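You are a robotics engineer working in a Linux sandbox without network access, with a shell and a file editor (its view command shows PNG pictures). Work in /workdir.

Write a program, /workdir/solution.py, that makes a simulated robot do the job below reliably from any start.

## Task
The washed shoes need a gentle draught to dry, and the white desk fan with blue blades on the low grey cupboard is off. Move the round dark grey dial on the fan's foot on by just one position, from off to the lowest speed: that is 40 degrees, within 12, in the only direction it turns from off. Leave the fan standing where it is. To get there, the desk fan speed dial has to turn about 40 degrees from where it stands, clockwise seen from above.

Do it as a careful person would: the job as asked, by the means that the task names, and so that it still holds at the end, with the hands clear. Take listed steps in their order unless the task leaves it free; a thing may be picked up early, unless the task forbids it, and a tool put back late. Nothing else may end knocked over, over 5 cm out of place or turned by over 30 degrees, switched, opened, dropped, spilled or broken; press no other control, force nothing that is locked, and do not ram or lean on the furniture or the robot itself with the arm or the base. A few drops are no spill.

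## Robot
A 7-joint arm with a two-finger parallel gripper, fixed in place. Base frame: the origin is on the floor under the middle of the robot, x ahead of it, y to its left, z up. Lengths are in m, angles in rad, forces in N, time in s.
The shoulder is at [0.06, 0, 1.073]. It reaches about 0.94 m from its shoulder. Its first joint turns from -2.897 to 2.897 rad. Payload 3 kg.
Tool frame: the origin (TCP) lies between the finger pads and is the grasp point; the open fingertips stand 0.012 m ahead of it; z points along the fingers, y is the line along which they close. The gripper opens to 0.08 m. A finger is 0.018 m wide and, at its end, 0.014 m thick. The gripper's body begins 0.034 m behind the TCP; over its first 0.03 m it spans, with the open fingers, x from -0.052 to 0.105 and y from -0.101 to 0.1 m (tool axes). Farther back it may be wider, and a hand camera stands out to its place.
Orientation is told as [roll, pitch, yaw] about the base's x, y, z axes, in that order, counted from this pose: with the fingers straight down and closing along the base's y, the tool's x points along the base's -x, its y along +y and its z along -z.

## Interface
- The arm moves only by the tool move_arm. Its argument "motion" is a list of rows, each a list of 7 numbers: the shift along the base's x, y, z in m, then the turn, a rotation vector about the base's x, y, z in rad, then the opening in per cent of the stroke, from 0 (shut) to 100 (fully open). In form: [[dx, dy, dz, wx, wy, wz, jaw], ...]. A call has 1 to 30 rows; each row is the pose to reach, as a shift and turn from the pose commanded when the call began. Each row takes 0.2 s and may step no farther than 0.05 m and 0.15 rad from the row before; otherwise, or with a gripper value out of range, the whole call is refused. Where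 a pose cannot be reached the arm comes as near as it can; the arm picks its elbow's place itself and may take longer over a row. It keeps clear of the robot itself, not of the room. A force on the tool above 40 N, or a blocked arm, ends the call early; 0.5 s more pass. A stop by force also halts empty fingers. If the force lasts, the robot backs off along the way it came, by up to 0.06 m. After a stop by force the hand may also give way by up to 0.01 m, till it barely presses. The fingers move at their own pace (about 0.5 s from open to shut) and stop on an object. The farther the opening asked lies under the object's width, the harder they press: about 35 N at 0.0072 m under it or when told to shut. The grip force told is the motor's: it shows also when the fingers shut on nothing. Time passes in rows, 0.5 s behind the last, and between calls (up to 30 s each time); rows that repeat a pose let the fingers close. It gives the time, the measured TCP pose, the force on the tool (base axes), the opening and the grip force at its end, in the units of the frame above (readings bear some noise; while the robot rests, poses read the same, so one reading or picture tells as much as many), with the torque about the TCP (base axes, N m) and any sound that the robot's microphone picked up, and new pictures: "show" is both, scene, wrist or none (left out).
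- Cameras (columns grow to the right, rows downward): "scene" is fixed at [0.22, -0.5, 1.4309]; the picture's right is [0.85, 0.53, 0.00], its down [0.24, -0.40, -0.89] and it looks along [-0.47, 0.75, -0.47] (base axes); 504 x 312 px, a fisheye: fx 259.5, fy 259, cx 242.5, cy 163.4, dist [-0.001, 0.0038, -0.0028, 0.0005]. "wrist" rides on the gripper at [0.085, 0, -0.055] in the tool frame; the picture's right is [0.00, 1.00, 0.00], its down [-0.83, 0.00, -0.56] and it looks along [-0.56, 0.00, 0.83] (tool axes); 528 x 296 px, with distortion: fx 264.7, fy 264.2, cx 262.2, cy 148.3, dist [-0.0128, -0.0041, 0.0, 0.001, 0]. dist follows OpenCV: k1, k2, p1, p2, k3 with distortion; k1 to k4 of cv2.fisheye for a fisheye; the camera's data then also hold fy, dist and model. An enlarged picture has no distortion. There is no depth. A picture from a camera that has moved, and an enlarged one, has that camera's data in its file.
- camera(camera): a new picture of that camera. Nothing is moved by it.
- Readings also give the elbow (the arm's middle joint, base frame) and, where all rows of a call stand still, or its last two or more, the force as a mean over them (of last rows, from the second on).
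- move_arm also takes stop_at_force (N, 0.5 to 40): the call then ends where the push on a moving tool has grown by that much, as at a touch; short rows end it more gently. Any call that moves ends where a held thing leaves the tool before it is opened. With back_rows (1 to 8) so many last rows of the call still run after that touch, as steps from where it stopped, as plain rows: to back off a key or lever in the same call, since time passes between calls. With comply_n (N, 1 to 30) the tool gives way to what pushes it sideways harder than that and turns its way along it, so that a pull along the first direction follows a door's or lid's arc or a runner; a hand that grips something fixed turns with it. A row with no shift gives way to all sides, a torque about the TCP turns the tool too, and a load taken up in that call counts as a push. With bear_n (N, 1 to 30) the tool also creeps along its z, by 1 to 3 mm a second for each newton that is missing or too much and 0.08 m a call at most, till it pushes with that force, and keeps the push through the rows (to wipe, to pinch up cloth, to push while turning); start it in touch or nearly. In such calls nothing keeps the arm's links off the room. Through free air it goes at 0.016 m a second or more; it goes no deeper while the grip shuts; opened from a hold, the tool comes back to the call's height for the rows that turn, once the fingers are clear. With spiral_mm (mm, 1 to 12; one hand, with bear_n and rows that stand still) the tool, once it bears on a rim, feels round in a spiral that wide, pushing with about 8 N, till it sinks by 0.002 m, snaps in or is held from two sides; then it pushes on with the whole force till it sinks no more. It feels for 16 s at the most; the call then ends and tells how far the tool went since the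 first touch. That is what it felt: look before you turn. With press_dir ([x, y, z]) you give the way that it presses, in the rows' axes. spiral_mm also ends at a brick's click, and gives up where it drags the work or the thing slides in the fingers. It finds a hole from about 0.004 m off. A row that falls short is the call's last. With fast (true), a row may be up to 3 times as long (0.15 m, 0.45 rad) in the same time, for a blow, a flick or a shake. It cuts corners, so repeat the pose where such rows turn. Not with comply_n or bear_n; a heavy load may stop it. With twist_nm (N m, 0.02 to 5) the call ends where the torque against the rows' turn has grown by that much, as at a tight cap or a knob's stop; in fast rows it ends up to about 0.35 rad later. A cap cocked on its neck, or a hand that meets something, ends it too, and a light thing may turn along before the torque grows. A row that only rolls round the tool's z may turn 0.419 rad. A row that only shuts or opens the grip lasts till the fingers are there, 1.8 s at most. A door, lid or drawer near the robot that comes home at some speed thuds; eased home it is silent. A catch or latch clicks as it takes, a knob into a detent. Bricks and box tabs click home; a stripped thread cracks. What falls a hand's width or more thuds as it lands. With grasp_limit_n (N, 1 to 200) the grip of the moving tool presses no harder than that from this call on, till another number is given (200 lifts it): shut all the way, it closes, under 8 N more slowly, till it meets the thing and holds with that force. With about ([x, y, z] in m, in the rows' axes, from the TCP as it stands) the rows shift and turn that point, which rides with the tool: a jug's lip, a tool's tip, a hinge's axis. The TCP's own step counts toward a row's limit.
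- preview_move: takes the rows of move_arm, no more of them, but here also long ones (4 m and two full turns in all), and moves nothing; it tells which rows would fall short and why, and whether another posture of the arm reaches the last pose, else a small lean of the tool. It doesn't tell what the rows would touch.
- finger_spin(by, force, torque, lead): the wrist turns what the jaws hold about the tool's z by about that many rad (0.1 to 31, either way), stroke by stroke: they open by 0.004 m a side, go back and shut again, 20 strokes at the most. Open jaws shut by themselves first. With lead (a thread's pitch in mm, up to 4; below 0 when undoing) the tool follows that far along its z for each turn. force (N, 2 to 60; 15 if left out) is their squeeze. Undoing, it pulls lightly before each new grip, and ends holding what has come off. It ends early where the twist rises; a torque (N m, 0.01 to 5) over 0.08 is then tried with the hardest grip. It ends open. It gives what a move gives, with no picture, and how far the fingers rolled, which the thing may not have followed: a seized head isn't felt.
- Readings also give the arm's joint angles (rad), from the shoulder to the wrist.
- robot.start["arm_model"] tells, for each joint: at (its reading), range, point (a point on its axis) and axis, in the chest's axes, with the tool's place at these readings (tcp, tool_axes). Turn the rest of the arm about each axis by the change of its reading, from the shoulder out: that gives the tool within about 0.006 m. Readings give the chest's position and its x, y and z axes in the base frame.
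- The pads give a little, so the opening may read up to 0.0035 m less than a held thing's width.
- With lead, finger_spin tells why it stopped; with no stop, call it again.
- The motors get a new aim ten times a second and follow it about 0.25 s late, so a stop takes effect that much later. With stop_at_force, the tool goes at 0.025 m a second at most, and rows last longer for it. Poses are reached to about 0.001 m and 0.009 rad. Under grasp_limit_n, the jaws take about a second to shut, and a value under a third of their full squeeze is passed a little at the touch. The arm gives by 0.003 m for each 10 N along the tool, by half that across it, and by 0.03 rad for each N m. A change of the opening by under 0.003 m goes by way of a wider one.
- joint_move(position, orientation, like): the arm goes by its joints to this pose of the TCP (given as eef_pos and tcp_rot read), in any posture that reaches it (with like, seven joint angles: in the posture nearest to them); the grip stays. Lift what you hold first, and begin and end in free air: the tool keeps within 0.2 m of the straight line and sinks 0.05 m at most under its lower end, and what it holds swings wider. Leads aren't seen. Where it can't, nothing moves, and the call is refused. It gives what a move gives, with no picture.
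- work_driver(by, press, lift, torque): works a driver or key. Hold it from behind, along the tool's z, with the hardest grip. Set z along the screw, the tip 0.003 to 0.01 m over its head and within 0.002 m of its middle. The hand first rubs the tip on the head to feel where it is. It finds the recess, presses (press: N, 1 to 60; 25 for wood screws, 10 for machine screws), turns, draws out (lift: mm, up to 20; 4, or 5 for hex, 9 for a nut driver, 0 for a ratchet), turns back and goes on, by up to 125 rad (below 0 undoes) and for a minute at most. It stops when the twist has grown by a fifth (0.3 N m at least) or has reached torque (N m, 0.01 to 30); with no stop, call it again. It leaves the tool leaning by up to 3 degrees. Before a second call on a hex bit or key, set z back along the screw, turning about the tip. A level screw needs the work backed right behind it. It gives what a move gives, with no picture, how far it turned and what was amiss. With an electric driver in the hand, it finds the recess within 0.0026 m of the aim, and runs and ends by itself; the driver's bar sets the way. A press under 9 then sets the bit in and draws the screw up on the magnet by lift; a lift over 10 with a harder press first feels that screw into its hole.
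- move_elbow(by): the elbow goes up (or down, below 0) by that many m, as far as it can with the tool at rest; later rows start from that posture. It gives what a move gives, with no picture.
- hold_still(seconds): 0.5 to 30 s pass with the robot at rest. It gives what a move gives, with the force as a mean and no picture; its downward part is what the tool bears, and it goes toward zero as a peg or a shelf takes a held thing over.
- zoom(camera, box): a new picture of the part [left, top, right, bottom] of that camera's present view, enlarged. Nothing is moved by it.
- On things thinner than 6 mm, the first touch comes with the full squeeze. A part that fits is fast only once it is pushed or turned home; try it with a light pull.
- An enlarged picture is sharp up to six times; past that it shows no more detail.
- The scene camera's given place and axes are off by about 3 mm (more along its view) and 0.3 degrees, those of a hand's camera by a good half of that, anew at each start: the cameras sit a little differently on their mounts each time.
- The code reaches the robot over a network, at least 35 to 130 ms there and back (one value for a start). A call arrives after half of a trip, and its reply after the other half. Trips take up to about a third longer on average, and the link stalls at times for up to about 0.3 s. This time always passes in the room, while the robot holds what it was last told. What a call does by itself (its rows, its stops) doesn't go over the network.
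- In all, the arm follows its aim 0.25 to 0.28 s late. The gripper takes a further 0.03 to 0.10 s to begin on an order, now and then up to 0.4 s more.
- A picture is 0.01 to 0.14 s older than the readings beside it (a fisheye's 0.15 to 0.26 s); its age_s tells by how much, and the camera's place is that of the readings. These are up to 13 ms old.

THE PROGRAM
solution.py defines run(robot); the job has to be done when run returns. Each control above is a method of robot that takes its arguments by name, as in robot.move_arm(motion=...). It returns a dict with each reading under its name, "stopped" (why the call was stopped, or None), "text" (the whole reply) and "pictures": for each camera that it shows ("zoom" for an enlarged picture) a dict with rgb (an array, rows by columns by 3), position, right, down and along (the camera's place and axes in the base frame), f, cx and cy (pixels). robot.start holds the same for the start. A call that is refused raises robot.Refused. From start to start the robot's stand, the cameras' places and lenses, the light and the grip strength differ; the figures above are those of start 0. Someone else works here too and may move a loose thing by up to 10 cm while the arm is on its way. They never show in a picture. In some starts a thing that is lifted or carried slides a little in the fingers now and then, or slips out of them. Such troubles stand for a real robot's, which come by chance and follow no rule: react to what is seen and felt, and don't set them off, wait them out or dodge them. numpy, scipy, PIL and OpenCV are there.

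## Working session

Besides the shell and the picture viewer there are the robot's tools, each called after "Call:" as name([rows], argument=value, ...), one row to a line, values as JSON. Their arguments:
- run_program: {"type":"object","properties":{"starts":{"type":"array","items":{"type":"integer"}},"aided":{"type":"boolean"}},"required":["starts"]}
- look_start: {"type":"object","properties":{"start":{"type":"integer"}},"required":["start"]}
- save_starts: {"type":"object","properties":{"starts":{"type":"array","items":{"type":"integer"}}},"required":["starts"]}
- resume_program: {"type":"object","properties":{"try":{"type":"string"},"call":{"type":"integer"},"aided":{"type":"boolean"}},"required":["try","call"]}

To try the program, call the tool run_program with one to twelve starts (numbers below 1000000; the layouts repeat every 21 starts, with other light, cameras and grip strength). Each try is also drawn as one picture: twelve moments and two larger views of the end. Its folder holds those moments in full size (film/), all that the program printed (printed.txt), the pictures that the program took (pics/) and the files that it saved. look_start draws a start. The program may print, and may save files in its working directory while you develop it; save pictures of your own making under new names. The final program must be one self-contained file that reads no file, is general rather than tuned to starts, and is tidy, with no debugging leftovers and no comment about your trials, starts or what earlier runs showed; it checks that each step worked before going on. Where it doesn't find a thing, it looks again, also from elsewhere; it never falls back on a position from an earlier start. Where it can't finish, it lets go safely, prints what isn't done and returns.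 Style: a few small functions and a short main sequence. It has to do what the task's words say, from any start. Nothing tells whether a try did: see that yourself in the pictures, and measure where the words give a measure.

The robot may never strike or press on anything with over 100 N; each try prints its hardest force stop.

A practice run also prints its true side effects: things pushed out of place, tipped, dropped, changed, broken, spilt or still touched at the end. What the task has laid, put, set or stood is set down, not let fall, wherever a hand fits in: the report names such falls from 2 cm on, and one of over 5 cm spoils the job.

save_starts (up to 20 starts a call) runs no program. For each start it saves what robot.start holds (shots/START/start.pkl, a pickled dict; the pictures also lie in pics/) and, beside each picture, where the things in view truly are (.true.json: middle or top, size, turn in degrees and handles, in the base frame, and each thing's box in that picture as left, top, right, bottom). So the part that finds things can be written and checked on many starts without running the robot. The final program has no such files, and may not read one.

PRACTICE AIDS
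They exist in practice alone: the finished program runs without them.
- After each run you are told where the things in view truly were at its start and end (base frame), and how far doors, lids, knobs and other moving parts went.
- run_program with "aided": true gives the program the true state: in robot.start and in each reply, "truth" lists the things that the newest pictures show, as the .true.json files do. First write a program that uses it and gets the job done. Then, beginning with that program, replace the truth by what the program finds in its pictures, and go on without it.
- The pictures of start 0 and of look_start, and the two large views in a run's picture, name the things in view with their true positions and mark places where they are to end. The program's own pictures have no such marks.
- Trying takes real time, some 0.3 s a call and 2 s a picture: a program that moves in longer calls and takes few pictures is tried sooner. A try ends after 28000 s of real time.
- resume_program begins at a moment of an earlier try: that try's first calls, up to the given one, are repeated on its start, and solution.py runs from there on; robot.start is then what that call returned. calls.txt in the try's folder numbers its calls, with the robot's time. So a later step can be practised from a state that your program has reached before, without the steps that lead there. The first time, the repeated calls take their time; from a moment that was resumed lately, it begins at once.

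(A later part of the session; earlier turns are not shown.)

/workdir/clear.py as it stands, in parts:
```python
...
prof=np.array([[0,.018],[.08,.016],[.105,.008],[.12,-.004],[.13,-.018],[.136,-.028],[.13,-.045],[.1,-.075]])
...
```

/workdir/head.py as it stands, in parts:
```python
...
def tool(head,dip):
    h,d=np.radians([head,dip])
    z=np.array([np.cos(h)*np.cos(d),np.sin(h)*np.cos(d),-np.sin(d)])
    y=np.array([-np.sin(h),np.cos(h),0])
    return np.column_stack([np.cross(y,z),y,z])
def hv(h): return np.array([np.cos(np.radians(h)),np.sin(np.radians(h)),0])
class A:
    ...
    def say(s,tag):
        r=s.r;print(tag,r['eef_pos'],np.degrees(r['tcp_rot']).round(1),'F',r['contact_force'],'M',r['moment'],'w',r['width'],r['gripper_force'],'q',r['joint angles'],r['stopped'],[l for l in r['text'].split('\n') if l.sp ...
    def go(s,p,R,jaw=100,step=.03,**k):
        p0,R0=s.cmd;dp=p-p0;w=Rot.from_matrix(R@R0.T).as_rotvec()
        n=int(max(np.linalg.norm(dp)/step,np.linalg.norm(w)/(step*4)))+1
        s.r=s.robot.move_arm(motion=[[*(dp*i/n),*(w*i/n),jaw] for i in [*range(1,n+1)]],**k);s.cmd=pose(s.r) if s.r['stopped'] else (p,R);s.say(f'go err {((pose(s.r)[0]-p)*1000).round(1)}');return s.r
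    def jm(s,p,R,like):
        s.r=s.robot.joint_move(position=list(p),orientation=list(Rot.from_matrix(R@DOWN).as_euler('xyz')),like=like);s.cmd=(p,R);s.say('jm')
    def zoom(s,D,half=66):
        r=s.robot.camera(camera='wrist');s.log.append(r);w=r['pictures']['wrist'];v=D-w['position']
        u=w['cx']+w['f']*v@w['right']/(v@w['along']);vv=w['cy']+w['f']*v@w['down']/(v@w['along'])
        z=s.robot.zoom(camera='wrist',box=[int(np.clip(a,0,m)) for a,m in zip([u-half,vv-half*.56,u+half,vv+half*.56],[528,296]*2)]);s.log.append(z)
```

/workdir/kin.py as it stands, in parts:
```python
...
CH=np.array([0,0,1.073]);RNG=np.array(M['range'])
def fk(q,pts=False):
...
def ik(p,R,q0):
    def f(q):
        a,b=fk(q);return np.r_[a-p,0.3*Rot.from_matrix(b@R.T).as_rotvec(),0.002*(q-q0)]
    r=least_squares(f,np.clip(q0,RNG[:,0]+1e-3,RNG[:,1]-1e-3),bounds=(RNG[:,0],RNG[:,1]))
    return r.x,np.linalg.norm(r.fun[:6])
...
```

Call:
run_program(starts=[9], aided=true)

```text
start 9: the program ran to its end; ended at 35 s after 27 calls; force stops 0; side effects: none; picture: runs/005_start9/film.png
truly, at the start (base frame, m): desk fan speed dial middle [0.693, 0.439, 0.847], turned to 0.0 degrees (shut 0.0, open 120.0); desk fan vanes middle [0.683, 0.466, 1.065], turned to -0.0 degrees (shut 0.0, open 180.0)
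truly, at the end (base frame, m): desk fan speed dial middle [0.693, 0.439, 0.847], turned to 0.0 degrees (shut 0.0, open 120.0); desk fan middle [0.669, 0.505, 0.999], turned 20.0 degrees; desk fan cord middle [0.864, 0.483, 0.843]; desk fan vanes middle [0.683, 0.466, 1.065], turned to -0.0 degrees (shut 0.0, open 180.0); desk fan plug middle [0.9, 0.497, 0.97], turned -45.0 degrees; left supply cupboard door middle [0.522, 0.307, 0.64], turned to 0.0 degrees (shut 0.0, open 108.0); washing up bowl middle [0.938, 0.195, 0.875], turned -46.0 degrees; right supply cupboard door middle [0.803, 0.027, 0.64], turned to 0.0 degrees (shut 0.0, open 108.0)
truly, parts that move: desk fan speed dial turns from 0 (shut) to 120 (open) degrees: 0 at the start, 0 to 0 on the way, 0 at the end; desk fan vanes turns from 0 (shut) to 180 (open) degrees: -0 at the start, -0 to -0 on the way, -0 at the end; left supply cupboard door turns from 0 (shut) to 108 (open) degrees: 0 at the start, 0 to 0 on the way, 0 at the end; right supply cupboard door turns from 0 (shut) to 108 (open) degrees: 0 at the start, 0 to 0 on the way, 0 at the end
38] [  0.1 -48.2  49.9] F [0.6, -0.3, 1.3] M [-0.04, -0.02, -0.03] w 0.056 0.1 q [0.134, 0.948, 0.618, 1.735, 0.393, -0.241, -0.965] None []
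go err [ 0.4 -0.6  1. ] [0.6913, 0.4363, 0.8545] [  0.2 -48.   45.1] F [0.9, 1.2, -0.6] M [-0.02, -0.01, -0.01] w 0.056 0.0 q [0.213, 0.922, 0.548, 1.733, 0.471, -0.284, -0.915] None []
go err [-0.3  0.5  0.1] [0.6904, 0.4376, 0.8536] [  0.2 -48.2  40.3] F [-0.4, 0.7, -0.1] M [-0.01, 0.0, -0.01] w 0.056 0.1 q [0.305, 0.909, 0.469, 1.716, 0.557, -0.325, -0.869] stopped in row 4: the force on the tool changed by as much as was asked; the commanded pose now lies on the row's line, as far along as the tool got ["stopped in row 4: the force on the tool changed by as much as was asked; the commanded pose now lies on the row's line, as far along as the tool got"]
go err [ 0.2 -0.  -0.3] [0.6927, 0.436, 0.8532] [ -0.1 -47.7  80.1] F [0.1, -0.9, 0.6] M [-0.01, 0.0, -0.03] w 0.056 0.1 q [-0.154, 1.093, 0.867, 1.639, 0.08, 0.232, -1.276] None []
go err [-0.1 -0.5  0.2] [0.6929, 0.4355, 0.8537] [ -0.3 -47.6  90.3] F [0.5, -0.3, -0.2] M [0.03, -0.01, -0.01] w 0.056 0.0 q [-0.178, 1.138, 0.902, 1.553, 0.031, 0.429, -1.388] None []
go err [-0.4 -0.1 -0.1] [0.6929, 0.4359, 0.8534] [ -0.4 -47.6  95.1] F [0.7, -0.3, -0.1] M [-0.01, -0.04, 0.0] w 0.056 0.1 q [-0.178, 1.162, 0.913, 1.497, 0.01, 0.531, -1.438] None []
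go err [ 0.2 -0.5 -0.5] [0.6937, 0.4355, 0.853] [ -0.1 -47.8  99.8] F [-0.1, -0.2, -1.2] M [0.02, -0.02, 0.0] w 0.056 0.1 q [-0.173, 1.19, 0.923, 1.433, -0.005, 0.639, -1.492] None []
go err [ 0.4 -0.2 -0.5] [0.6942, 0.4359, 0.853] [ -0.2 -47.7 105.1] F [0.5, 0.6, -0.2] M [-0.02, 0.0, 0.01] w 0.056 0.2 q [-0.157, 1.218, 0.927, 1.356, -0.024, 0.752, -1.545] None []
go err [ 1.1 -0.7  0.1] [0.6951, 0.4355, 0.8536] [ -0.3 -47.7 110. ] F [-0.3, -0.6, 0.2] M [0.0, -0.01, -0.02] w 0.056 0.0 q [-0.133, 1.246, 0.929, 1.269, -0.04, 0.867, -1.595] None []
go err [ 0.1 -0.2 -0.2] [0.6944, 0.4361, 0.8533] [ -0.3 -47.8 115. ] F [0.5, -0.4, -0.6] M [-0.01, 0.0, 0.03] w 0.056 0.0 q [-0.101, 1.278, 0.93, 1.176, -0.056, 0.979, -1.646] None ['the wrist leant on something, up to 6 N']
go err [ 0.7 -0.7  0.5] [0.6927, 0.4355, 0.854] [ -0.4 -47.9  70. ] F [0.3, -0.1, -1.0] M [-0.03, -0.02, 0.01] w 0.056 0.0 q [-0.096, 1.04, 0.808, 1.703, 0.134, 0.04, -1.15] None []
go err [ 0.7 -0.7  0.2] [0.6766, 0.3913, 0.8662] [ -0.5 -47.8  70.2] F [0.2, -0.1, 0.2] M [0.02, 0.0, -0.01] w 0.056 0.2 q [-0.253, 0.979, 0.885, 1.874, 0.122, 0.012, -1.185] None []
```

```bash
cd /workdir; head -8 runs/005_start9/printed.txt | cut -c1-250; ls runs/005_start9/pics | grep png | tr '\n' ' '; cat > views.py <<'E'
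import cv2,numpy as np,glob,sys
p=sys.argv[1]+'/pics/'
W=sorted(glob.glob(p+'*_wrist.png'))[1:];Z=sorted(glob.glob(p+'*_zoom.png'))
rows=[np.hstack([cv2.imread(w)[::-1,::-1],cv2.resize(cv2.imread(z),(528,296))[::-1,::-1]]) for w,z in zip(W,Z)]
cv2.imwrite('v.png',np.vstack(rows))
E
python3 views.py runs/005_start9
```

```text
jm [0.5931, 0.2654, 1.0356] [  0.2 -15.   60. ] F [-1.0, 0.5, -0.6] M [0.01, -0.04, 0.01] w 0.0799 0.1 q [-0.054, 0.094, 0.496, 2.126, 0.162, 0.726, -0.723] None []
go err [-1.2 -0.2  1.7] [0.6495, 0.3482, 0.9177] [  0.1 -30.   64.9] F [0.5, 0.0, 0.2] M [-0.02, -0.02, -0.01] w 0.056 0.1 q [-0.016, 0.543, 0.562, 1.991, 0.211, 0.276, -0.906] None []
go err [-0.6 -0.   1.2] [0.6753, 0.392, 0.8672] [  0.1 -47.8  70.1] F [0.6, 0.4, 0.7] M [0.0, 0.02, 0.03] w 0.056 0.1 q [-0.244, 0.967, 0.887, 1.873, 0.204, 0.024, -1.25] None []
go err [-0.5  1.  -0.4] [0.6915, 0.4372, 0.8531] [  0.1 -47.8  70. ] F [-0.3, 0.2, 0.2] M [-0.01, 0.01, 0.0] w 0.056 0.0 q [-0.084, 1.035, 0.803, 1.698, 0.195, 0.052, -1.201] None []
go err [0.1 0.6 0.2] [0.6916, 0.437, 0.8537] [ -0.1 -48.   59.9] F [-0.5, 0.4, 0.4] M [0.0, 0.03, 0.0] w 0.056 0.0 q [0.007, 0.988, 0.726, 1.733, 0.278, -0.112, -1.079] None []
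go err [1.  0.3 0.3] [0.6921, 0.437, 0.8538] [  0.1 -48.2  49.9] F [0.6, -0.3, 1.3] M [-0.04, -0.02, -0.03] w 0.056 0.1 q [0.134, 0.948, 0.618, 1.735, 0.393, -0.241, -0.965] None []
go err [ 0.4 -0.6  1. ] [0.6913, 0.4363, 0.8545] [  0.2 -48.   45.1] F [0.9, 1.2, -0.6] M [-0.02, -0.01, -0.01] w 0.056 0.0 q [0.213, 0.922, 0.548, 1.733, 0.471, -0.284, -0.915] None []
go err [-0.3  0.5  0.1] [0.6904, 0.4376, 0.8536] [  0.2 -48.2  40.3] F [-0.4, 0.7, -0.1] M [-0.01, 0.0, -0.01] w 0.056 0.1 q [0.305, 0.909, 0.469, 1.716, 0.557, -0.325, -0.869] stopped in row 4: the force on the tool changed by as much as was asked; 
000_scene.png 000_wrist.png 002_wrist.png 003_zoom.png 005_wrist.png 006_zoom.png 009_wrist.png 010_zoom.png 012_wrist.png 013_zoom.png 019_scene.png 029_scene.png 
```

View /workdir/v.png

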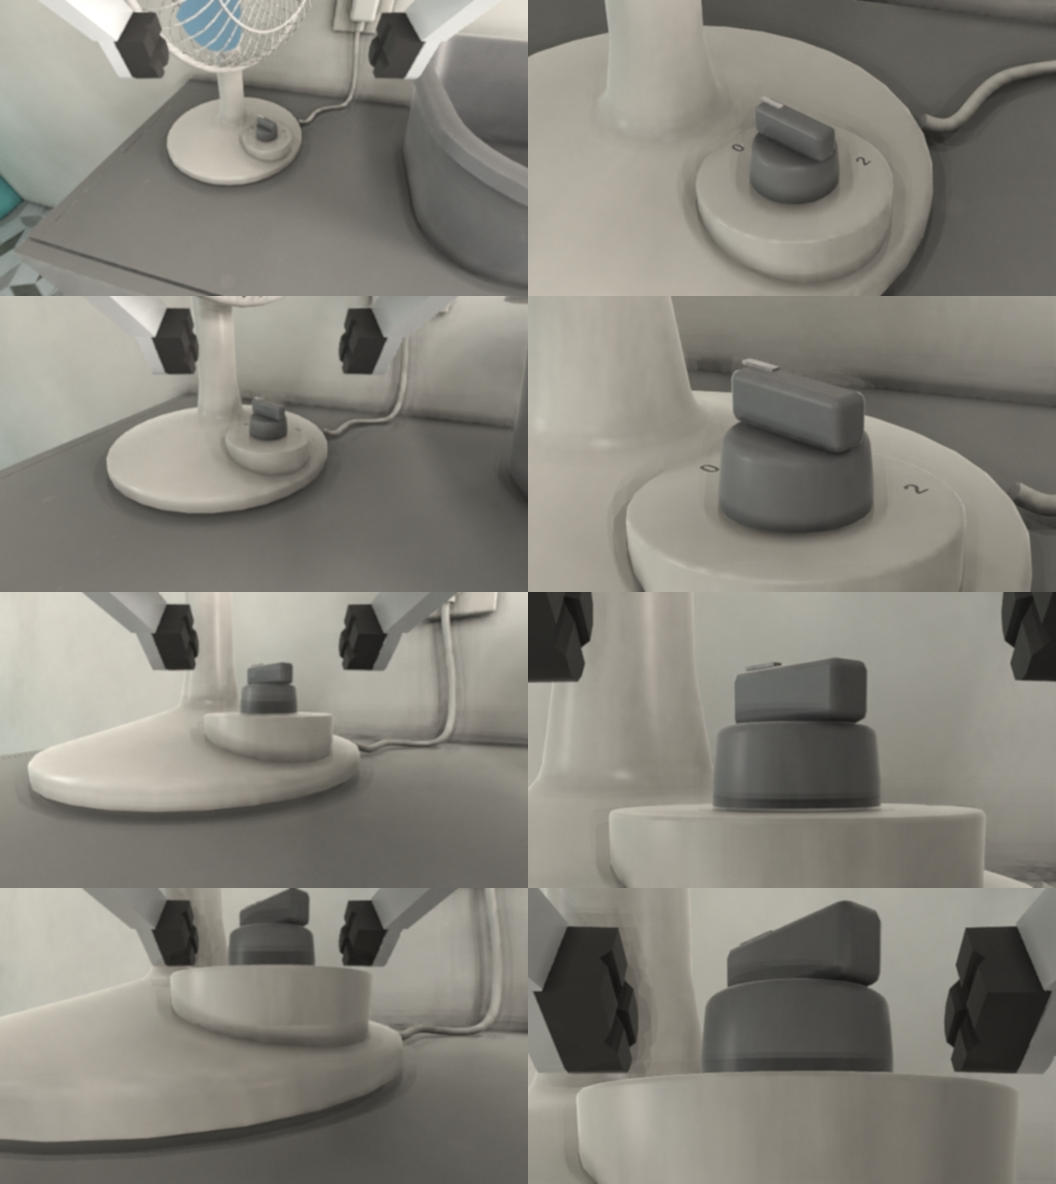

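View /workdir/runs/005_start9/film.png

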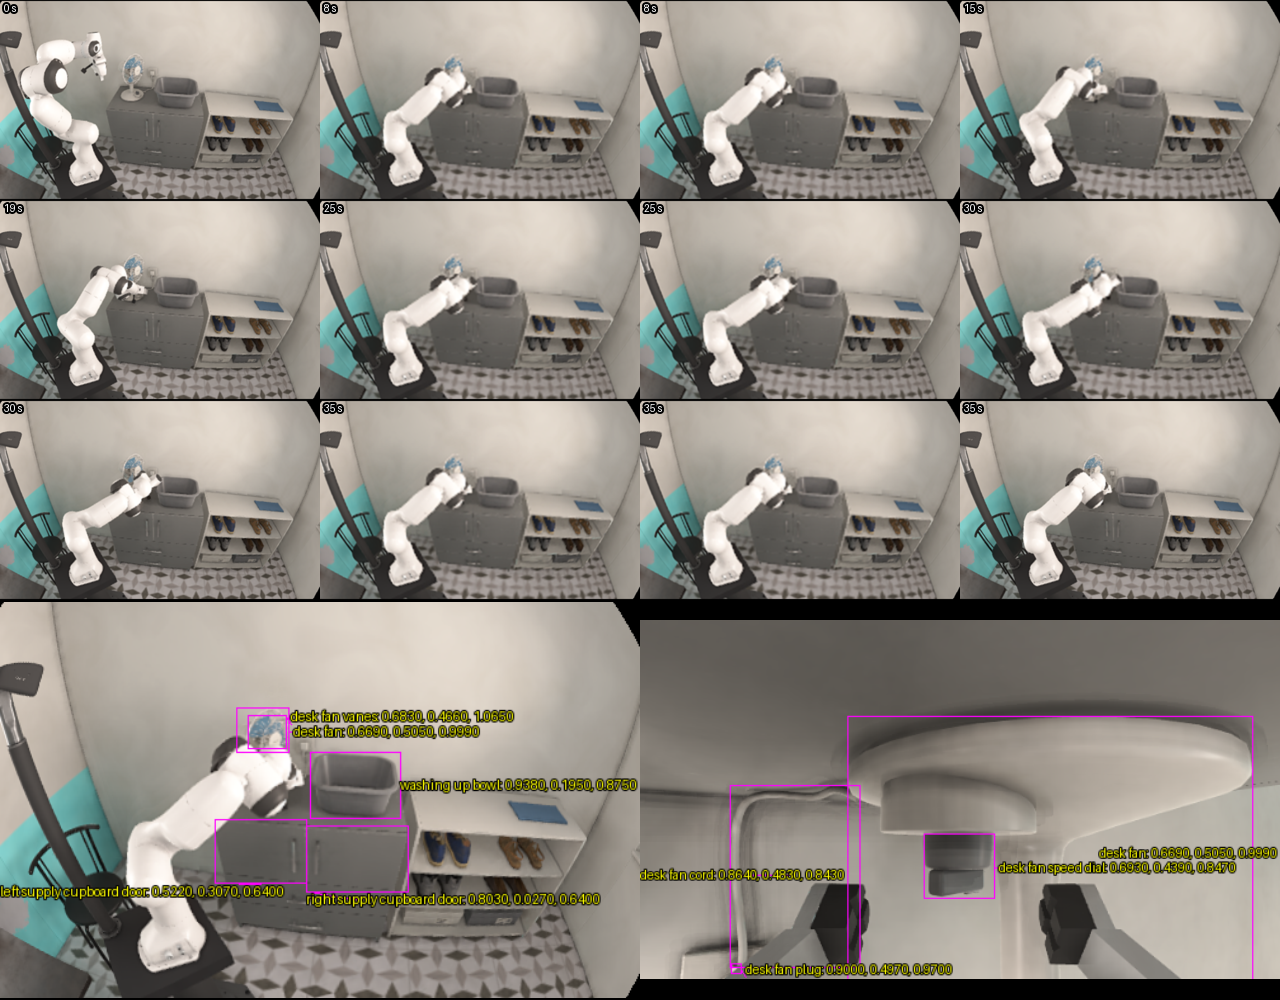

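```bash
cd /workdir; cat head.py - > solution.py <<'E'
def run(robot):
    a=A(robot)
    D=np.array([t for t in robot.start['truth'] if 'dial' in t['name']][0]['pivot'])
    Z=np.array([0,0,1.])
    def tr(): print('    ',[(t['name'][-5:],t.get('now',t.get('yaw')),t['centre']) for t in a.r['truth'] if t['name'] in('desk fan speed dial','desk fan','desk fan vanes')])
    a.jm(D-.2*hv(60)+.2*Z,tool(60,75),[.3,.2,.1,2.1,0,.6,-.3])
    a.go(D-.1*hv(75)+.08*Z,tool(75,55),65)
    a.go(D-.05*hv(75)+.03*Z,tool(75,42),65)
    g=lambda h:(D-.003*hv(h)+.0175*Z,tool(h,42))
    a.go(*g(75),65,stop_at_force=5)
    a.go(*g(97),65,stop_at_force=5)
    a.go(*g(97),0,grasp_limit_n=20,show='wrist');tr()
    for h in range(92,56,-5):
        a.go(*g(h),0,step=.01,show='wrist');tr()
    a.go(*g(57),65,show='wrist');tr()
    a.go(*g(70),65,show='wrist');tr()
    a.go(D-.05*hv(70)+.03*Z,tool(70,42),65,stop_at_force=5)
    a.go(D-.2*hv(60)+.2*Z,tool(60,75),100,show='both');tr()
    a.r=robot.hold_still(seconds=2);a.say('hold')
    a.zoom(D+.012*Z)
    pickle.dump(a.log,open('log.pkl','wb'))
E
```

```text
(no output)
```

Call:
run_program(starts=[9], aided=true)

```text
start 9: the program ran to its end; ended at 30 s after 21 calls; force stops 0; side effects: none; picture: runs/006_start9/film.png
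truly, at the start (base frame, m): desk fan speed dial middle [0.693, 0.439, 0.847], turned to 0.0 degrees (shut 0.0, open 120.0); desk fan vanes middle [0.683, 0.466, 1.065], turned to -0.0 degrees (shut 0.0, open 180.0)
truly, at the end (base frame, m): desk fan speed dial middle [0.702, 0.437, 0.847], turned to 40.0 degrees (shut 0.0, open 120.0); desk fan vanes middle [0.69, 0.463, 1.065], turned to 16773.6 degrees (shut 0.0, open 180.0); desk fan middle [0.674, 0.501, 0.999], turned 23.0 degrees; washing up bowl middle [0.932, 0.196, 0.875], turned -45.0 degrees; desk fan plug middle [0.9, 0.497, 0.97], turned -45.0 degrees; desk fan cord middle [0.868, 0.484, 0.843]; left supply cupboard door middle [0.522, 0.307, 0.64], turned to 0.0 degrees (shut 0.0, open 108.0)
truly, parts that move: desk fan speed dial turns from 0 (shut) to 120 (open) degrees: 0 at the start, 0 to 40 on the way, 40 at the end; desk fan vanes turns from 0 (shut) to 180 (open) degrees: -0 at the start, -1.1 to 16773.6 on the way, 16773.6 at the end; left supply cupboard door turns from 0 (shut) to 108 (open) degrees: 0 at the start, 0 to 0 on the way, 0 at the end; right supply cupboard door turns from 0 (shut) to 108 (open) degrees: 0 at the start, 0 to 0 on the way, 0 at the end
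4403, 0.8576] [  0.2 -48.2  67.1] F [-1.9, 3.6, 3.6] M [-0.08, 0.22, -0.07] w 0.0311 18.5 q [-0.028, 0.993, 0.775, 1.7, 0.417, 0.012, -1.325] None ['the forearm leant on something, up to 14 N']
     [(' dial', 28.3, [0.69, 0.443, 0.853]), ('k fan', 18.0, [0.666, 0.517, 1.002]), ('vanes', 2.2, [0.678, 0.48, 1.069])]
go err [-3.2  4.4  4.4] [0.6884, 0.4408, 0.8579] [  0.6 -48.3  62.1] F [-5.3, 5.1, 10.9] M [0.16, 0.2, 0.02] w 0.0311 18.7 q [0.002, 0.981, 0.757, 1.714, 0.452, -0.065, -1.274] None ['the forearm leant on something, up to 16 N']
     [(' dial', 33.0, [0.689, 0.443, 0.854]), ('k fan', 18.0, [0.666, 0.518, 1.002]), ('vanes', 1.8, [0.678, 0.482, 1.069])]
go err [-3.6  4.7  4.7] [0.6878, 0.4412, 0.8582] [  0.5 -48.4  57.2] F [-4.8, 7.5, 7.4] M [0.27, 0.22, 0.01] w 0.0311 17.6 q [0.047, 0.97, 0.728, 1.721, 0.49, -0.143, -1.222] None ['the forearm leant on something, up to 16 N']
     [(' dial', 37.8, [0.689, 0.444, 0.854]), ('k fan', 18.0, [0.666, 0.518, 1.002]), ('vanes', 1.6, [0.678, 0.482, 1.07])]
go err [-3.6  4.7  4.3] [0.6878, 0.4412, 0.8578] [  1.  -48.4  56.7] F [0.1, -0.1, 0.2] M [-0.04, 0.0, -0.01] w 0.0521 0.1 q [0.044, 0.97, 0.731, 1.723, 0.492, -0.141, -1.22] None ['mean force: [0.19, -0.03, -0.23]', 'the forearm leant on something, up to 12 N']
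     [(' dial', 37.4, [0.684, 0.444, 0.85]), ('k fan', 14.0, [0.67, 0.514, 1.002]), ('vanes', 1.6, [0.683, 0.474, 1.068])]
go err [-1.4  0.8  0. ] [0.6906, 0.437, 0.8535] [ -0.3 -47.8  70. ] F [0.1, -0.3, 0.1] M [-0.01, 0.04, -0.01] w 0.0521 0.0 q [-0.047, 1.004, 0.778, 1.693, 0.375, 0.052, -1.337] None ['the forearm leant on something, up to 7 N']
     [(' dial', 37.4, [0.702, 0.437, 0.849]), ('k fan', 23.0, [0.679, 0.502, 1.001]), ('vanes', 1.9, [0.697, 0.464, 1.066])]
go err [-0.4  1.7 -0.2] [0.6755, 0.3937, 0.8658] [ -0.4 -47.9  70.5] F [1.0, -0.1, 0.1] M [-0.01, 0.02, -0.01] w 0.0521 0.1 q [-0.211, 0.948, 0.873, 1.857, 0.372, 0.03, -1.389] None ['the forearm leant on something, up to 6 N']
go err [-0.8  0.8 -0.6] [0.5922, 0.2666, 1.0354] [  0.1 -15.   60.1] F [0.4, -0.3, 1.1] M [-0.01, 0.03, -0.01] w 0.0799 0.1 q [-0.038, 0.093, 0.482, 2.128, 0.164, 0.723, -0.723] None []
     [(' dial', 40.0, [0.702, 0.437, 0.847]), ('vanes', 9817.8, [0.69, 0.463, 1.065]), ('k fan', 23.0, [0.674, 0.501, 0.999])]
hold [0.5923, 0.2666, 1.0354] [  0.  -15.1  60.1] F [-0.3, 0.8, 0.0] M [-0.01, -0.04, 0.0] w 0.0799 0.2 q [-0.038, 0.093, 0.482, 2.129, 0.164, 0.721, -0.723] None ['mean force: [0.01, 0.0, -0.01]']
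```

```bash
cd /workdir; sed 's/ q \[[^]]*\]//' runs/006_start9/printed.txt | head -18; python3 -c "
import cv2,numpy as np,glob
W=sorted(glob.glob('runs/006_start9/pics/*_wrist.png'))+glob.glob('runs/006_start9/pics/*_zoom.png')
I=[cv2.resize(cv2.imread(W[i]),(528,296))[::-1,::-1] for i in(1,9,10,-3,-2,-1)]
cv2.imwrite('v.png',np.vstack([np.hstack(I[:3]),np.hstack(I[3:])]))"
```

```text
jm [0.5931, 0.2654, 1.0356] [  0.2 -15.   60. ] F [-1.0, 0.5, -0.6] M [0.01, -0.04, 0.01] w 0.0799 0.1 None []
go err [-1.2 -0.5  1.3] [0.6659, 0.3419, 0.9173] [ -0.2 -34.9  75. ] F [-0.3, 0.7, 0.1] M [0.0, 0.06, -0.01] w 0.0522 0.0 None []
go err [-0.7  0.2  0.2] [0.6794, 0.3909, 0.8662] [  0. -48.  75.] F [-0.3, 0.1, -0.1] M [-0.04, -0.01, -0.03] w 0.0522 0.0 None []
go err [-0.9  1.   0.5] [0.6913, 0.4371, 0.854] [  0.1 -48.   74.9] F [0.4, 0.9, 2.2] M [0.05, 0.09, -0.03] w 0.0522 0.1 None ['the forearm leant on something, up to 12 N']
go err [-1.8  0.2  0.3] [0.6916, 0.4362, 0.8538] [  0.2 -48.   76.3] F [0.2, 0.1, 0.7] M [-0.01, -0.01, 0.0] w 0.0522 0.0 stopped in row 2: the force on the tool changed by as much as was asked; the commanded pose now lies on the row's line, as far along as the tool got ['the forearm leant on something, up to 19 N', "stopped in row 2: the force on the tool changed by as much as was asked; the commanded pose now lies on the row's line, as far along as the tool got"]
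go err [-1.   2.4 -0.9] [0.6924, 0.4384, 0.8526] [  0.2 -47.9  96.9] F [2.4, 3.6, 0.5] M [0.05, 0.14, -0.06] w 0.0309 18.6 None ['the forearm leant on something, up to 12 N']
     [(' dial', 0.2, [0.692, 0.44, 0.847]), ('k fan', 19.0, [0.669, 0.506, 0.999]), ('vanes', 2.6, [0.683, 0.467, 1.065])]
go err [-0.8  2.4 -0.9] [0.6923, 0.4384, 0.8526] [  0.2 -48.2  92.3] F [1.7, 3.8, 1.0] M [0.0, 0.05, -0.01] w 0.0309 18.5 None []
     [(' dial', 4.8, [0.692, 0.44, 0.847]), ('k fan', 19.0, [0.669, 0.506, 0.999]), ('vanes', 2.6, [0.683, 0.467, 1.065])]
go err [-0.7  2.3 -0.9] [0.6921, 0.4383, 0.8526] [  0.2 -48.3  87. ] F [1.6, 5.0, 1.0] M [0.01, -0.01, 0.0] w 0.0309 17.7 None []
     [(' dial', 10.1, [0.692, 0.44, 0.847]), ('k fan', 19.0, [0.669, 0.506, 0.999]), ('vanes', 2.6, [0.683, 0.467, 1.065])]
go err [-0.8  2.3 -0.5] [0.6918, 0.4383, 0.853] [  0.2 -48.4  82.2] F [0.5, 4.8, -0.1] M [-0.01, 0.01, -0.03] w 0.0309 17.7 None ['the forearm leant on something, up to 8 N']
     [(' dial', 14.7, [0.692, 0.44, 0.847]), ('k fan', 19.0, [0.669, 0.507, 1.0]), ('vanes', 2.6, [0.683, 0.468, 1.065])]
go err [-1.2  2.8  1.6] [0.6911, 0.4389, 0.8551] [  0.7 -48.2  76.7] F [-1.2, 6.6, 5.6] M [0.17, 0.26, 0.04] w 0.0309 17.6 None ['the forearm leant on something, up to 11 N']
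     [(' dial', 19.3, [0.692, 0.441, 0.85]), ('k fan', 19.0, [0.669, 0.511, 1.001]), ('vanes', 2.5, [0.682, 0.472, 1.067])]
go err [-1.8  2.9  1.9] [0.6903, 0.439, 0.8554] [  0.9 -48.5  71.7] F [-1.6, 5.3, 6.4] M [0.13, 0.21, 0.02] w 0.0309 18.4 None ['the forearm leant on something, up to 14 N']
     [(' dial', 23.7, [0.691, 0.441, 0.85]), ('k fan', 19.0, [0.668, 0.511, 1.001]), ('vanes', 2.4, [0.681, 0.473, 1.067])]
go err [-2.8  4.1  4.1] [0.689, 0.4403, 0.8576] [  0.2 -48.2  67.1] F [-1.9, 3.6, 3.6] M [-0.08, 0.22, -0.07] w 0.0311 18.5 None ['the forearm leant on something, up to 14 N']
```

View /workdir/v.png

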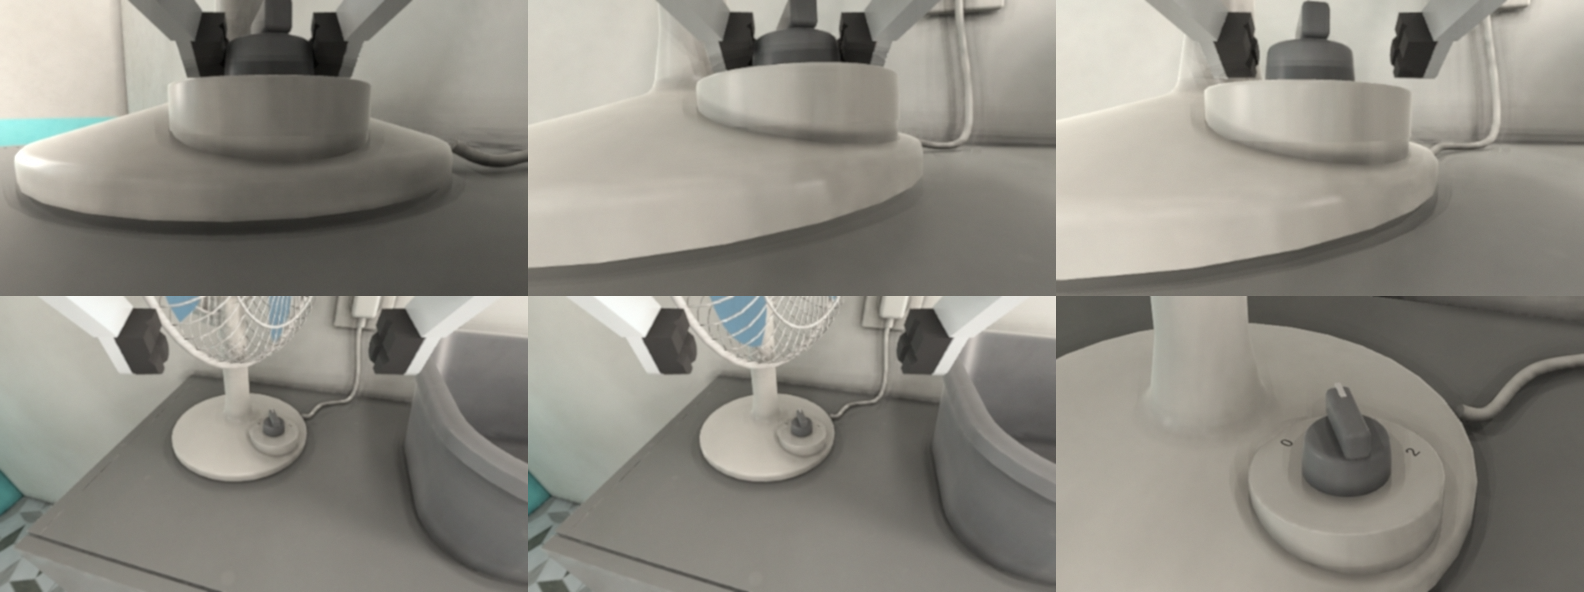

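```bash
cd /workdir; cat > fa.py <<'E'
from kin import *
np.set_printoptions(precision=3,suppress=True,linewidth=200)
def frames(q):
    R=np.eye(3);t=np.zeros(3);P=[];A=[]
    for i in range(7):
        p=np.array(M['point'][i]);a=np.array(M['axis'][i]);a/=np.linalg.norm(a)
        P.append(R@p+t+CH);A.append(R@a)
        r=Rot.from_rotvec(a*(q[i]-M['at'][i])).as_matrix()
        t=t+R@(p-r@p);R=R@r
    return np.array(P),np.array(A)
if __name__=='__main__':
  for run in('005','006'):
    for r in pickle.load(open(f'runs/{run}_start9/log.pkl','rb')):
        if 'zoom' in r['pictures']: continue
        q=r['joint angles'];P,A=frames(q)
        print(run,round(np.degrees(r['tcp_rot'][2])),'err',np.linalg.norm(fk(q)[0]-r['eef_pos']).round(4),'elb',P[3],'wr',P[4],'ax6',A[5],'tip',P[4]+.1*A[5],P[4]-.1*A[5],'leant' in r['text'])
E
python3 fa.py; ls runs/006_start9/film; python3 -c "
import cv2,glob,numpy as np
F=sorted(glob.glob('runs/006_start9/film/*'));I=[cv2.imread(f) for f in F];print(I[0].shape)
h,w=I[0].shape[:2]
I=[cv2.resize(i[int(.2*h):int(.7*h),int(.2*w):int(.65*w)],(760,520),interpolation=cv2.INTER_CUBIC) for i in I]
cv2.imwrite('v.png',np.hstack([I[3],I[7]]))"
```

```text
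005 60 err 0.0004 elb [0.164 0.034 1.381] wr [0.484 0.193 1.219] ax6 [-0.331  0.928  0.174] tip [0.451 0.285 1.236] [0.517 0.1   1.201] False
00_0s.png
01_6s.png
02_6s.png
03_12s.png
04_12s.png
05_18s.png
06_18s.png
07_23s.png
08_23s.png
09_28s.png
10_28s.png
11_30s.png
(400, 640, 3)Traceback (most recent call last):
  File "/workdir/fa.py", line 15, in <module>
    q=r['joint angles'];P,A=frames(q)
      ~^^^^^^^^^^^^^^^^
KeyError: 'joint angles'
```

View /workdir/v.png

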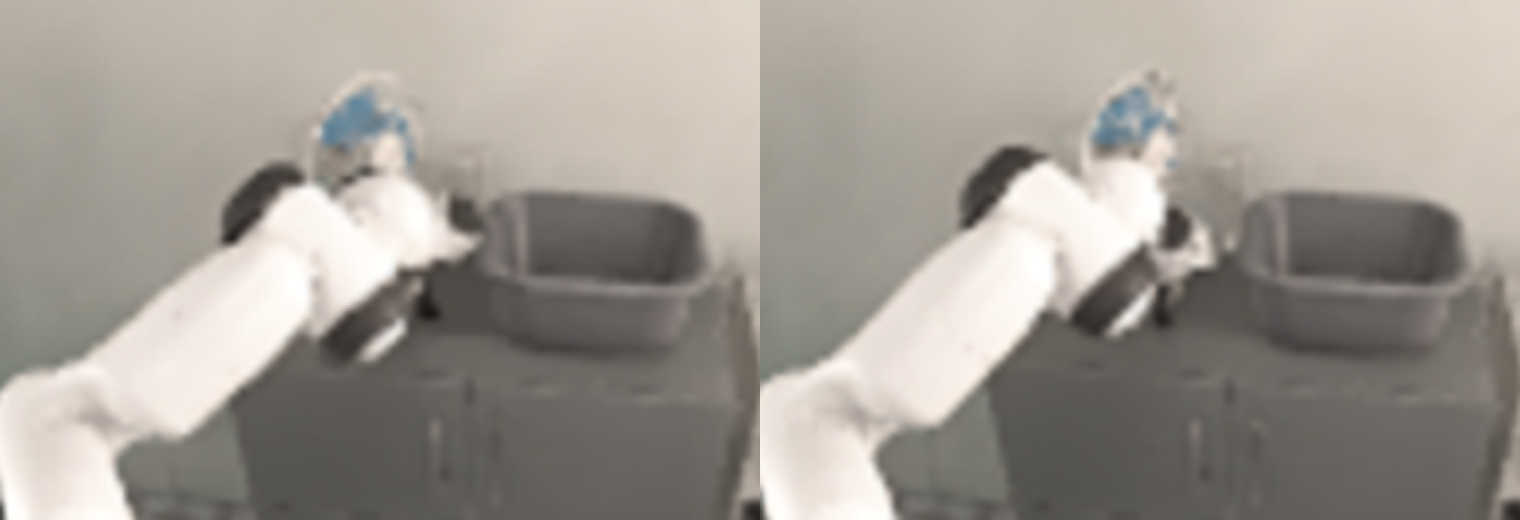

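```bash
cd /workdir; sed -i "s/if 'zoom' in r\['pictures'\]: continue/if 'joint angles' not in r: continue/" fa.py; python3 fa.py
```

```text
005 60 err 0.0004 elb [0.164 0.034 1.381] wr [0.484 0.193 1.219] ax6 [-0.331  0.928  0.174] tip [0.451 0.285 1.236] [0.517 0.1   1.201] False
005 65 err 0.0008 elb [0.284 0.04  1.308] wr [0.523 0.241 1.07 ] ax6 [-0.272  0.877  0.396] tip [0.496 0.329 1.109] [0.55  0.154 1.03 ] False
005 70 err 0.0017 elb [ 0.357 -0.008  1.21 ] wr [0.538 0.26  0.986] ax6 [-0.082  0.706  0.703] tip [0.529 0.33  1.056] [0.546 0.189 0.916] False
005 70 err 0.0005 elb [0.365 0.034 1.185] wr [0.555 0.3   0.968] ax6 [-0.127  0.712  0.69 ] tip [0.542 0.372 1.037] [0.568 0.229 0.899] False
005 60 err 0.0005 elb [0.357 0.057 1.195] wr [0.533 0.319 0.961] ax6 [-0.112  0.748  0.654] tip [0.522 0.393 1.027] [0.544 0.244 0.896] False
005 50 err 0.0011 elb [0.347 0.087 1.203] wr [0.516 0.339 0.954] ax6 [-0.081  0.785  0.614] tip [0.508 0.418 1.015] [0.524 0.261 0.893] False
005 45 err 0.0008 elb [0.339 0.104 1.208] wr [0.508 0.35  0.953] ax6 [-0.057  0.805  0.591] tip [0.502 0.431 1.012] [0.514 0.27  0.894] False
005 40 err 0.0007 elb [0.33  0.124 1.209] wr [0.501 0.364 0.949] ax6 [-0.029  0.821  0.57 ] tip [0.498 0.446 1.006] [0.504 0.282 0.892] False
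005 80 err 0.0002 elb [0.371 0.015 1.171] wr [0.58  0.283 0.973] ax6 [-0.174  0.684  0.708] tip [0.563 0.351 1.044] [0.598 0.214 0.903] False
005 90 err 0.001 elb [0.375 0.009 1.159] wr [0.606 0.273 0.981] ax6 [-0.187  0.663  0.725] tip [0.587 0.339 1.054] [0.624 0.206 0.909] False
005 95 err 0.0011 elb [0.377 0.009 1.152] wr [0.619 0.269 0.985] ax6 [-0.193  0.655  0.731] tip [0.6   0.334 1.058] [0.639 0.203 0.912] False
005 100 err 0.0009 elb [0.379 0.011 1.144] wr [0.634 0.265 0.988] ax6 [-0.192  0.647  0.738] tip [0.614 0.33  1.061] [0.653 0.201 0.914] False
005 105 err 0.0005 elb [0.38  0.016 1.136] wr [0.649 0.263 0.99 ] ax6 [-0.199  0.643  0.739] tip [0.629 0.328 1.064] [0.669 0.199 0.917] False
005 110 err 0.0007 elb [0.381 0.024 1.127] wr [0.663 0.262 0.995] ax6 [-0.206  0.641  0.74 ] tip [0.643 0.327 1.069] [0.684 0.198 0.921] False
005 115 err 0.0006 elb [0.382 0.034 1.117] wr [0.676 0.264 0.997] ax6 [-0.214  0.639  0.739] tip [0.655 0.328 1.071] [0.698 0.2   0.923] True
005 70 err 0.0016 elb [0.366 0.031 1.184] wr [0.556 0.297 0.966] ax6 [-0.174  0.717  0.674] tip [0.538 0.368 1.034] [0.573 0.225 0.899] False
005 70 err 0.0004 elb [ 0.358 -0.011  1.206] wr [0.539 0.255 0.98 ] ax6 [-0.145  0.716  0.683] tip [0.524 0.326 1.049] [0.553 0.183 0.912] False
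006 60 err 0.0004 elb [0.164 0.034 1.381] wr [0.484 0.193 1.219] ax6 [-0.331  0.928  0.174] tip [0.451 0.285 1.236] [0.517 0.1   1.201] False
006 75 err 0.0014 elb [0.3   0.02  1.294] wr [0.548 0.228 1.072] ax6 [-0.099  0.834  0.543] tip [0.538 0.311 1.126] [0.558 0.144 1.018] False
006 75 err 0.0006 elb [ 0.354 -0.001  1.214] wr [0.554 0.26  0.999] ax6 [0.09  0.666 0.74 ] tip [0.563 0.326 1.073] [0.545 0.193 0.925] False
006 75 err 0.0005 elb [0.362 0.039 1.191] wr [0.565 0.303 0.982] ax6 [0.026 0.677 0.735] tip [0.568 0.37  1.056] [0.563 0.235 0.909] True
006 76 err 0.0015 elb [0.363 0.037 1.19 ] wr [0.569 0.3   0.983] ax6 [0.017 0.677 0.735] tip [0.57  0.367 1.057] [0.567 0.232 0.909] True
006 97 err 0.0007 elb [0.371 0.03  1.167] wr [0.624 0.276 0.993] ax6 [-0.064  0.667  0.742] tip [0.618 0.342 1.067] [0.631 0.209 0.919] True
006 92 err 0.0002 elb [0.37  0.029 1.172] wr [0.611 0.28  0.99 ] ax6 [-0.041  0.665  0.745] tip [0.607 0.346 1.064] [0.615 0.213 0.915] False
006 87 err 0.001 elb [0.368 0.029 1.178] wr [0.596 0.285 0.987] ax6 [-0.021  0.666  0.746] tip [0.594 0.352 1.061] [0.598 0.219 0.912] False
006 82 err 0.0004 elb [0.366 0.031 1.182] wr [0.584 0.291 0.984] ax6 [-0.004  0.667  0.745] tip [0.583 0.358 1.059] [0.584 0.225 0.91 ] True
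006 77 err 0.0009 elb [0.364 0.035 1.188] wr [0.571 0.299 0.984] ax6 [0.006 0.674 0.739] tip [0.572 0.367 1.058] [0.571 0.232 0.91 ] True
006 72 err 0.0005 elb [0.362 0.04  1.191] wr [0.559 0.307 0.981] ax6 [0.023 0.676 0.737] tip [0.561 0.375 1.054] [0.557 0.239 0.907] True
006 67 err 0.0008 elb [0.358 0.049 1.196] wr [0.546 0.318 0.98 ] ax6 [0.027 0.689 0.724] tip [0.548 0.387 1.052] [0.543 0.249 0.907] True
006 62 err 0.0012 elb [0.356 0.057 1.199] wr [0.536 0.327 0.977] ax6 [0.039 0.697 0.716] tip [0.54  0.396 1.049] [0.532 0.257 0.906] True
006 57 err 0.0008 elb [0.353 0.069 1.201] wr [0.525 0.338 0.973] ax6 [0.048 0.709 0.704] tip [0.53  0.409 1.044] [0.521 0.267 0.903] True
006 57 err 0.0004 elb [0.353 0.068 1.201] wr [0.525 0.338 0.973] ax6 [0.052 0.707 0.705] tip [0.53  0.408 1.044] [0.52  0.267 0.903] True
006 70 err 0.0007 elb [0.361 0.044 1.193] wr [0.552 0.31  0.977] ax6 [0.006 0.695 0.719] tip [0.553 0.379 1.049] [0.552 0.24  0.905] True
006 71 err 0.0014 elb [0.354 0.002 1.214] wr [0.538 0.269 0.993] ax6 [0.049 0.682 0.73 ] tip [0.542 0.338 1.066] [0.533 0.201 0.92 ] True
006 60 err 0.0003 elb [0.163 0.034 1.381] wr [0.483 0.194 1.218] ax6 [-0.331  0.927  0.173] tip [0.45  0.286 1.235] [0.517 0.101 1.201] False
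006 60 err 0.0005 elb [0.163 0.034 1.381] wr [0.483 0.194 1.218] ax6 [-0.331  0.927  0.173] tip [0.45  0.286 1.235] [0.516 0.101 1.2  ] False
```

```bash
cd /workdir; cat > arm.py <<'E'
from fa import *
from clear import prof,parts
U=np.array([.342,-.94,0]);V=np.array([.94,.342,0]);D0=np.array([.693,.439,.836])
def spheres(q):
    P,A=frames(q);w=P[4];z=A[4];y=A[5];t=A[6];S=[]
    for b,c,r in[(0,0,.053),(-.015,0,.05),(.04,0,.053),(.08,0,.053),(.095,0,.04),(.095,-.05,.037),(.09,-.1,.035),(.08,-.14,.035),(.05,-.18,.05),(0,-.22,.06)]:S.append([*(w+b*y+c*z),r])
    tcp=fk(q)[0]
    for s in(.13,.17,.21,.25):S.append([*(tcp-s*t),.048])
    return np.array(S)
def sd(P,D=D0):
    u,v,z=(P-D)@U,(P-D)@V,P[:,2];r=np.hypot(v,z-1.065)
    cage=np.hypot(r[:,None]-prof[:,0],u[:,None]-prof[:,1]).min(1)
    q=P-(D-D0)-[.932,.196,0];a=abs(q@[.707,-.707,0]);b=abs(q@[.707,.707,0]);c=.05
    e=np.stack([a-.18+c,b-.16+c],-1);h=np.linalg.norm(np.maximum(e,0),axis=1)+np.minimum(e.max(1),0)-c
    f=lambda h,zz:np.hypot(np.maximum(h,0),np.maximum(zz,0))+np.minimum(np.maximum(h,zz),0)
    bowl=np.minimum(f(h,abs(z-.943)-.007),f(h+np.interp(z,[.8,.94],[.035,.012]),z-.95))
    return np.stack([cage,bowl,z-.8],-1)
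def clr(q,D=D0):
    S=spheres(q);return ((sd(S[:,:3],D)-S[:,3:]).min(0)*1000).round()
def family(p,R,n=60,seed=0):
    rng=np.random.default_rng(seed);out=[]
    for i in range(n):
        q,e=ik(p,R,rng.uniform(RNG[:,0],RNG[:,1]))
        if e<1e-3 and q[1]>0: out.append(q)
    return sorted(out,key=lambda q:q[6])
if __name__=='__main__':
  for run in('005','006'):
    print([(round(np.degrees(r['tcp_rot'][2])),*map(int,clr(r['joint angles'])[:2]),'leant' in r['text']) for r in pickle.load(open(f'runs/{run}_start9/log.pkl','rb')) if 'joint angles' in r])
  np.set_printoptions(precision=2)
  for h in(57,77,97):
    last=-9
    for q in family(np.array([.693,.439,.8535]),tool(h,42),150):
        if q[6]-last>.12: print(h,q,clr(q),'elbz',frames(q)[0][3][2].round(3));last=q[6]
E
python3 arm.py
```

```text
[(60, 125, 204, False), (65, 60, 89, False), (70, 46, 53, False), (70, 7, 59, False), (60, 5, 81, False), (50, 6, 102, False), (45, 10, 111, False), (40, 5, 121, False), (80, 14, 36, False), (90, 18, 20, False), (95, 22, 13, False), (100, 27, 7, False), (105, 30, 2, False), (110, 33, -2, False), (115, 36, -5, True), (70, 12, 59, False), (70, 52, 51, False)]
[(60, 125, 204, False), (75, 65, 62, False), (75, 37, 37, False), (75, -6, 48, True), (76, -4, 44, True), (97, 14, 10, True), (92, 11, 14, False), (87, 5, 22, False), (82, 1, 31, True), (77, -4, 43, True), (72, -7, 54, True), (67, -10, 70, True), (62, -12, 80, True), (57, -14, 92, True), (57, -14, 91, True), (70, -6, 61, True), (71, 34, 53, True), (60, 124, 204, False), (60, 124, 204, False)]
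57 [-0.04  1.42  1.33  1.16  1.69 -0.58 -2.99] [-27.  87.  92.] elbz 1.1
57 [ 0.53  0.82  0.16  1.54  1.6   0.18 -1.93] [-50.  88.  92.] elbz 1.228
57 [ 1.13  0.94 -0.65  1.58  1.96  0.58 -1.79] [-50.  88.  93.] elbz 1.207
57 [ 0.14  0.95  0.68  1.62  1.   -0.09 -1.66] [-50.  88.  92.] elbz 1.205
57 [ 1.49  1.36 -1.22  1.65  2.29  0.97 -1.53] [-43.  88.  92.] elbz 1.11
57 [ 0.08  0.97  0.71  1.67  0.7  -0.13 -1.41] [-33.  88.  93.] elbz 1.201
57 [ 0.06  0.98  0.7   1.72  0.4  -0.15 -1.13] [-7. 88. 92.] elbz 1.198
57 [ 0.05  0.98  0.68  1.73  0.24 -0.15 -0.98] [ 8. 88. 92.] elbz 1.196
57 [ 0.03  0.99  0.63  1.73 -0.17 -0.15 -0.59] [17. 88. 81.] elbz 1.192
57 [ 0.03  0.99  0.61  1.72 -0.34 -0.15 -0.43] [17. 88. 78.] elbz 1.189
57 [ 0.02  1.    0.59  1.7  -0.51 -0.14 -0.27] [17. 88. 76.] elbz 1.186
57 [ 0.01  1.02  0.59  1.68 -0.69 -0.13 -0.1 ] [17. 87. 74.] elbz 1.181
57 [-0.03  1.05  0.61  1.62 -0.98 -0.1   0.15] [17. 65. 66.] elbz 1.172
57 [-0.45  1.73  1.39  1.58 -1.95  0.58  0.29] [17. 52. 59.] elbz 1.009
57 [-0.18  1.19  0.82  1.55 -1.44  0.07  0.42] [17. 43. 55.] elbz 1.139
57 [ 0.55  1.08 -0.26  1.16 -1.68 -0.58  1.48] [17.  1. 74.] elbz 1.152
77 [ 0.85  0.86 -0.39  1.53  1.62  0.75 -1.95] [-27.  43.  93.] elbz 1.22
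77 [ 0.21  0.88  0.46  1.57  0.99  0.35 -1.81] [-25.  43.  93.] elbz 1.219
77 [ 0.06  0.94  0.65  1.61  0.72  0.26 -1.66] [-21.  43.  93.] elbz 1.206
77 [-0.08  1.04  0.81  1.64  0.3   0.19 -1.39] [-2. 43. 93.] elbz 1.185
77 [-0.14  1.09  0.86  1.65  0.08  0.17 -1.23] [11. 43. 92.] elbz 1.172
77 [-0.18  1.13  0.89  1.65 -0.09  0.17 -1.11] [23. 43. 92.] elbz 1.162
77 [-0.23  1.19  0.94  1.64 -0.36  0.19 -0.92] [31. 43. 93.] elbz 1.144
77 [-0.27  1.26  0.99  1.62 -0.57  0.22 -0.78] [31. 43. 88.] elbz 1.128
77 [-0.34  1.4   1.11  1.58 -0.92  0.32 -0.57] [31. 43. 81.] elbz 1.091
77 [-0.41  1.57  1.27  1.55 -1.22  0.46 -0.45] [31. 43. 78.] elbz 1.048
97 [ 0.88  1.   -0.6   1.37  1.56  1.16 -2.04] [-2. 10. 92.] elbz 1.186
97 [ 0.21  0.93  0.39  1.42  0.79  0.72 -1.86] [ 1. 10. 93.] elbz 1.2
97 [ 0.04  1.    0.62  1.44  0.52  0.64 -1.74] [ 5. 10. 92.] elbz 1.187
97 [-0.15  1.15  0.89  1.46  0.07  0.58 -1.5 ] [20. 10. 93.] elbz 1.153
97 [-0.22  1.24  0.99  1.46 -0.15  0.58 -1.38] [29. 10. 92.] elbz 1.132
97 [-0.28  1.34  1.09  1.45 -0.37  0.61 -1.26] [39. 10. 93.] elbz 1.109
97 [-0.34  1.51  1.26  1.43 -0.7   0.69 -1.09] [41. 10. 93.] elbz 1.067
97 [-0.38  1.71  1.45  1.4  -1.02  0.83 -0.97] [41. 10. 93.] elbz 1.019
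```

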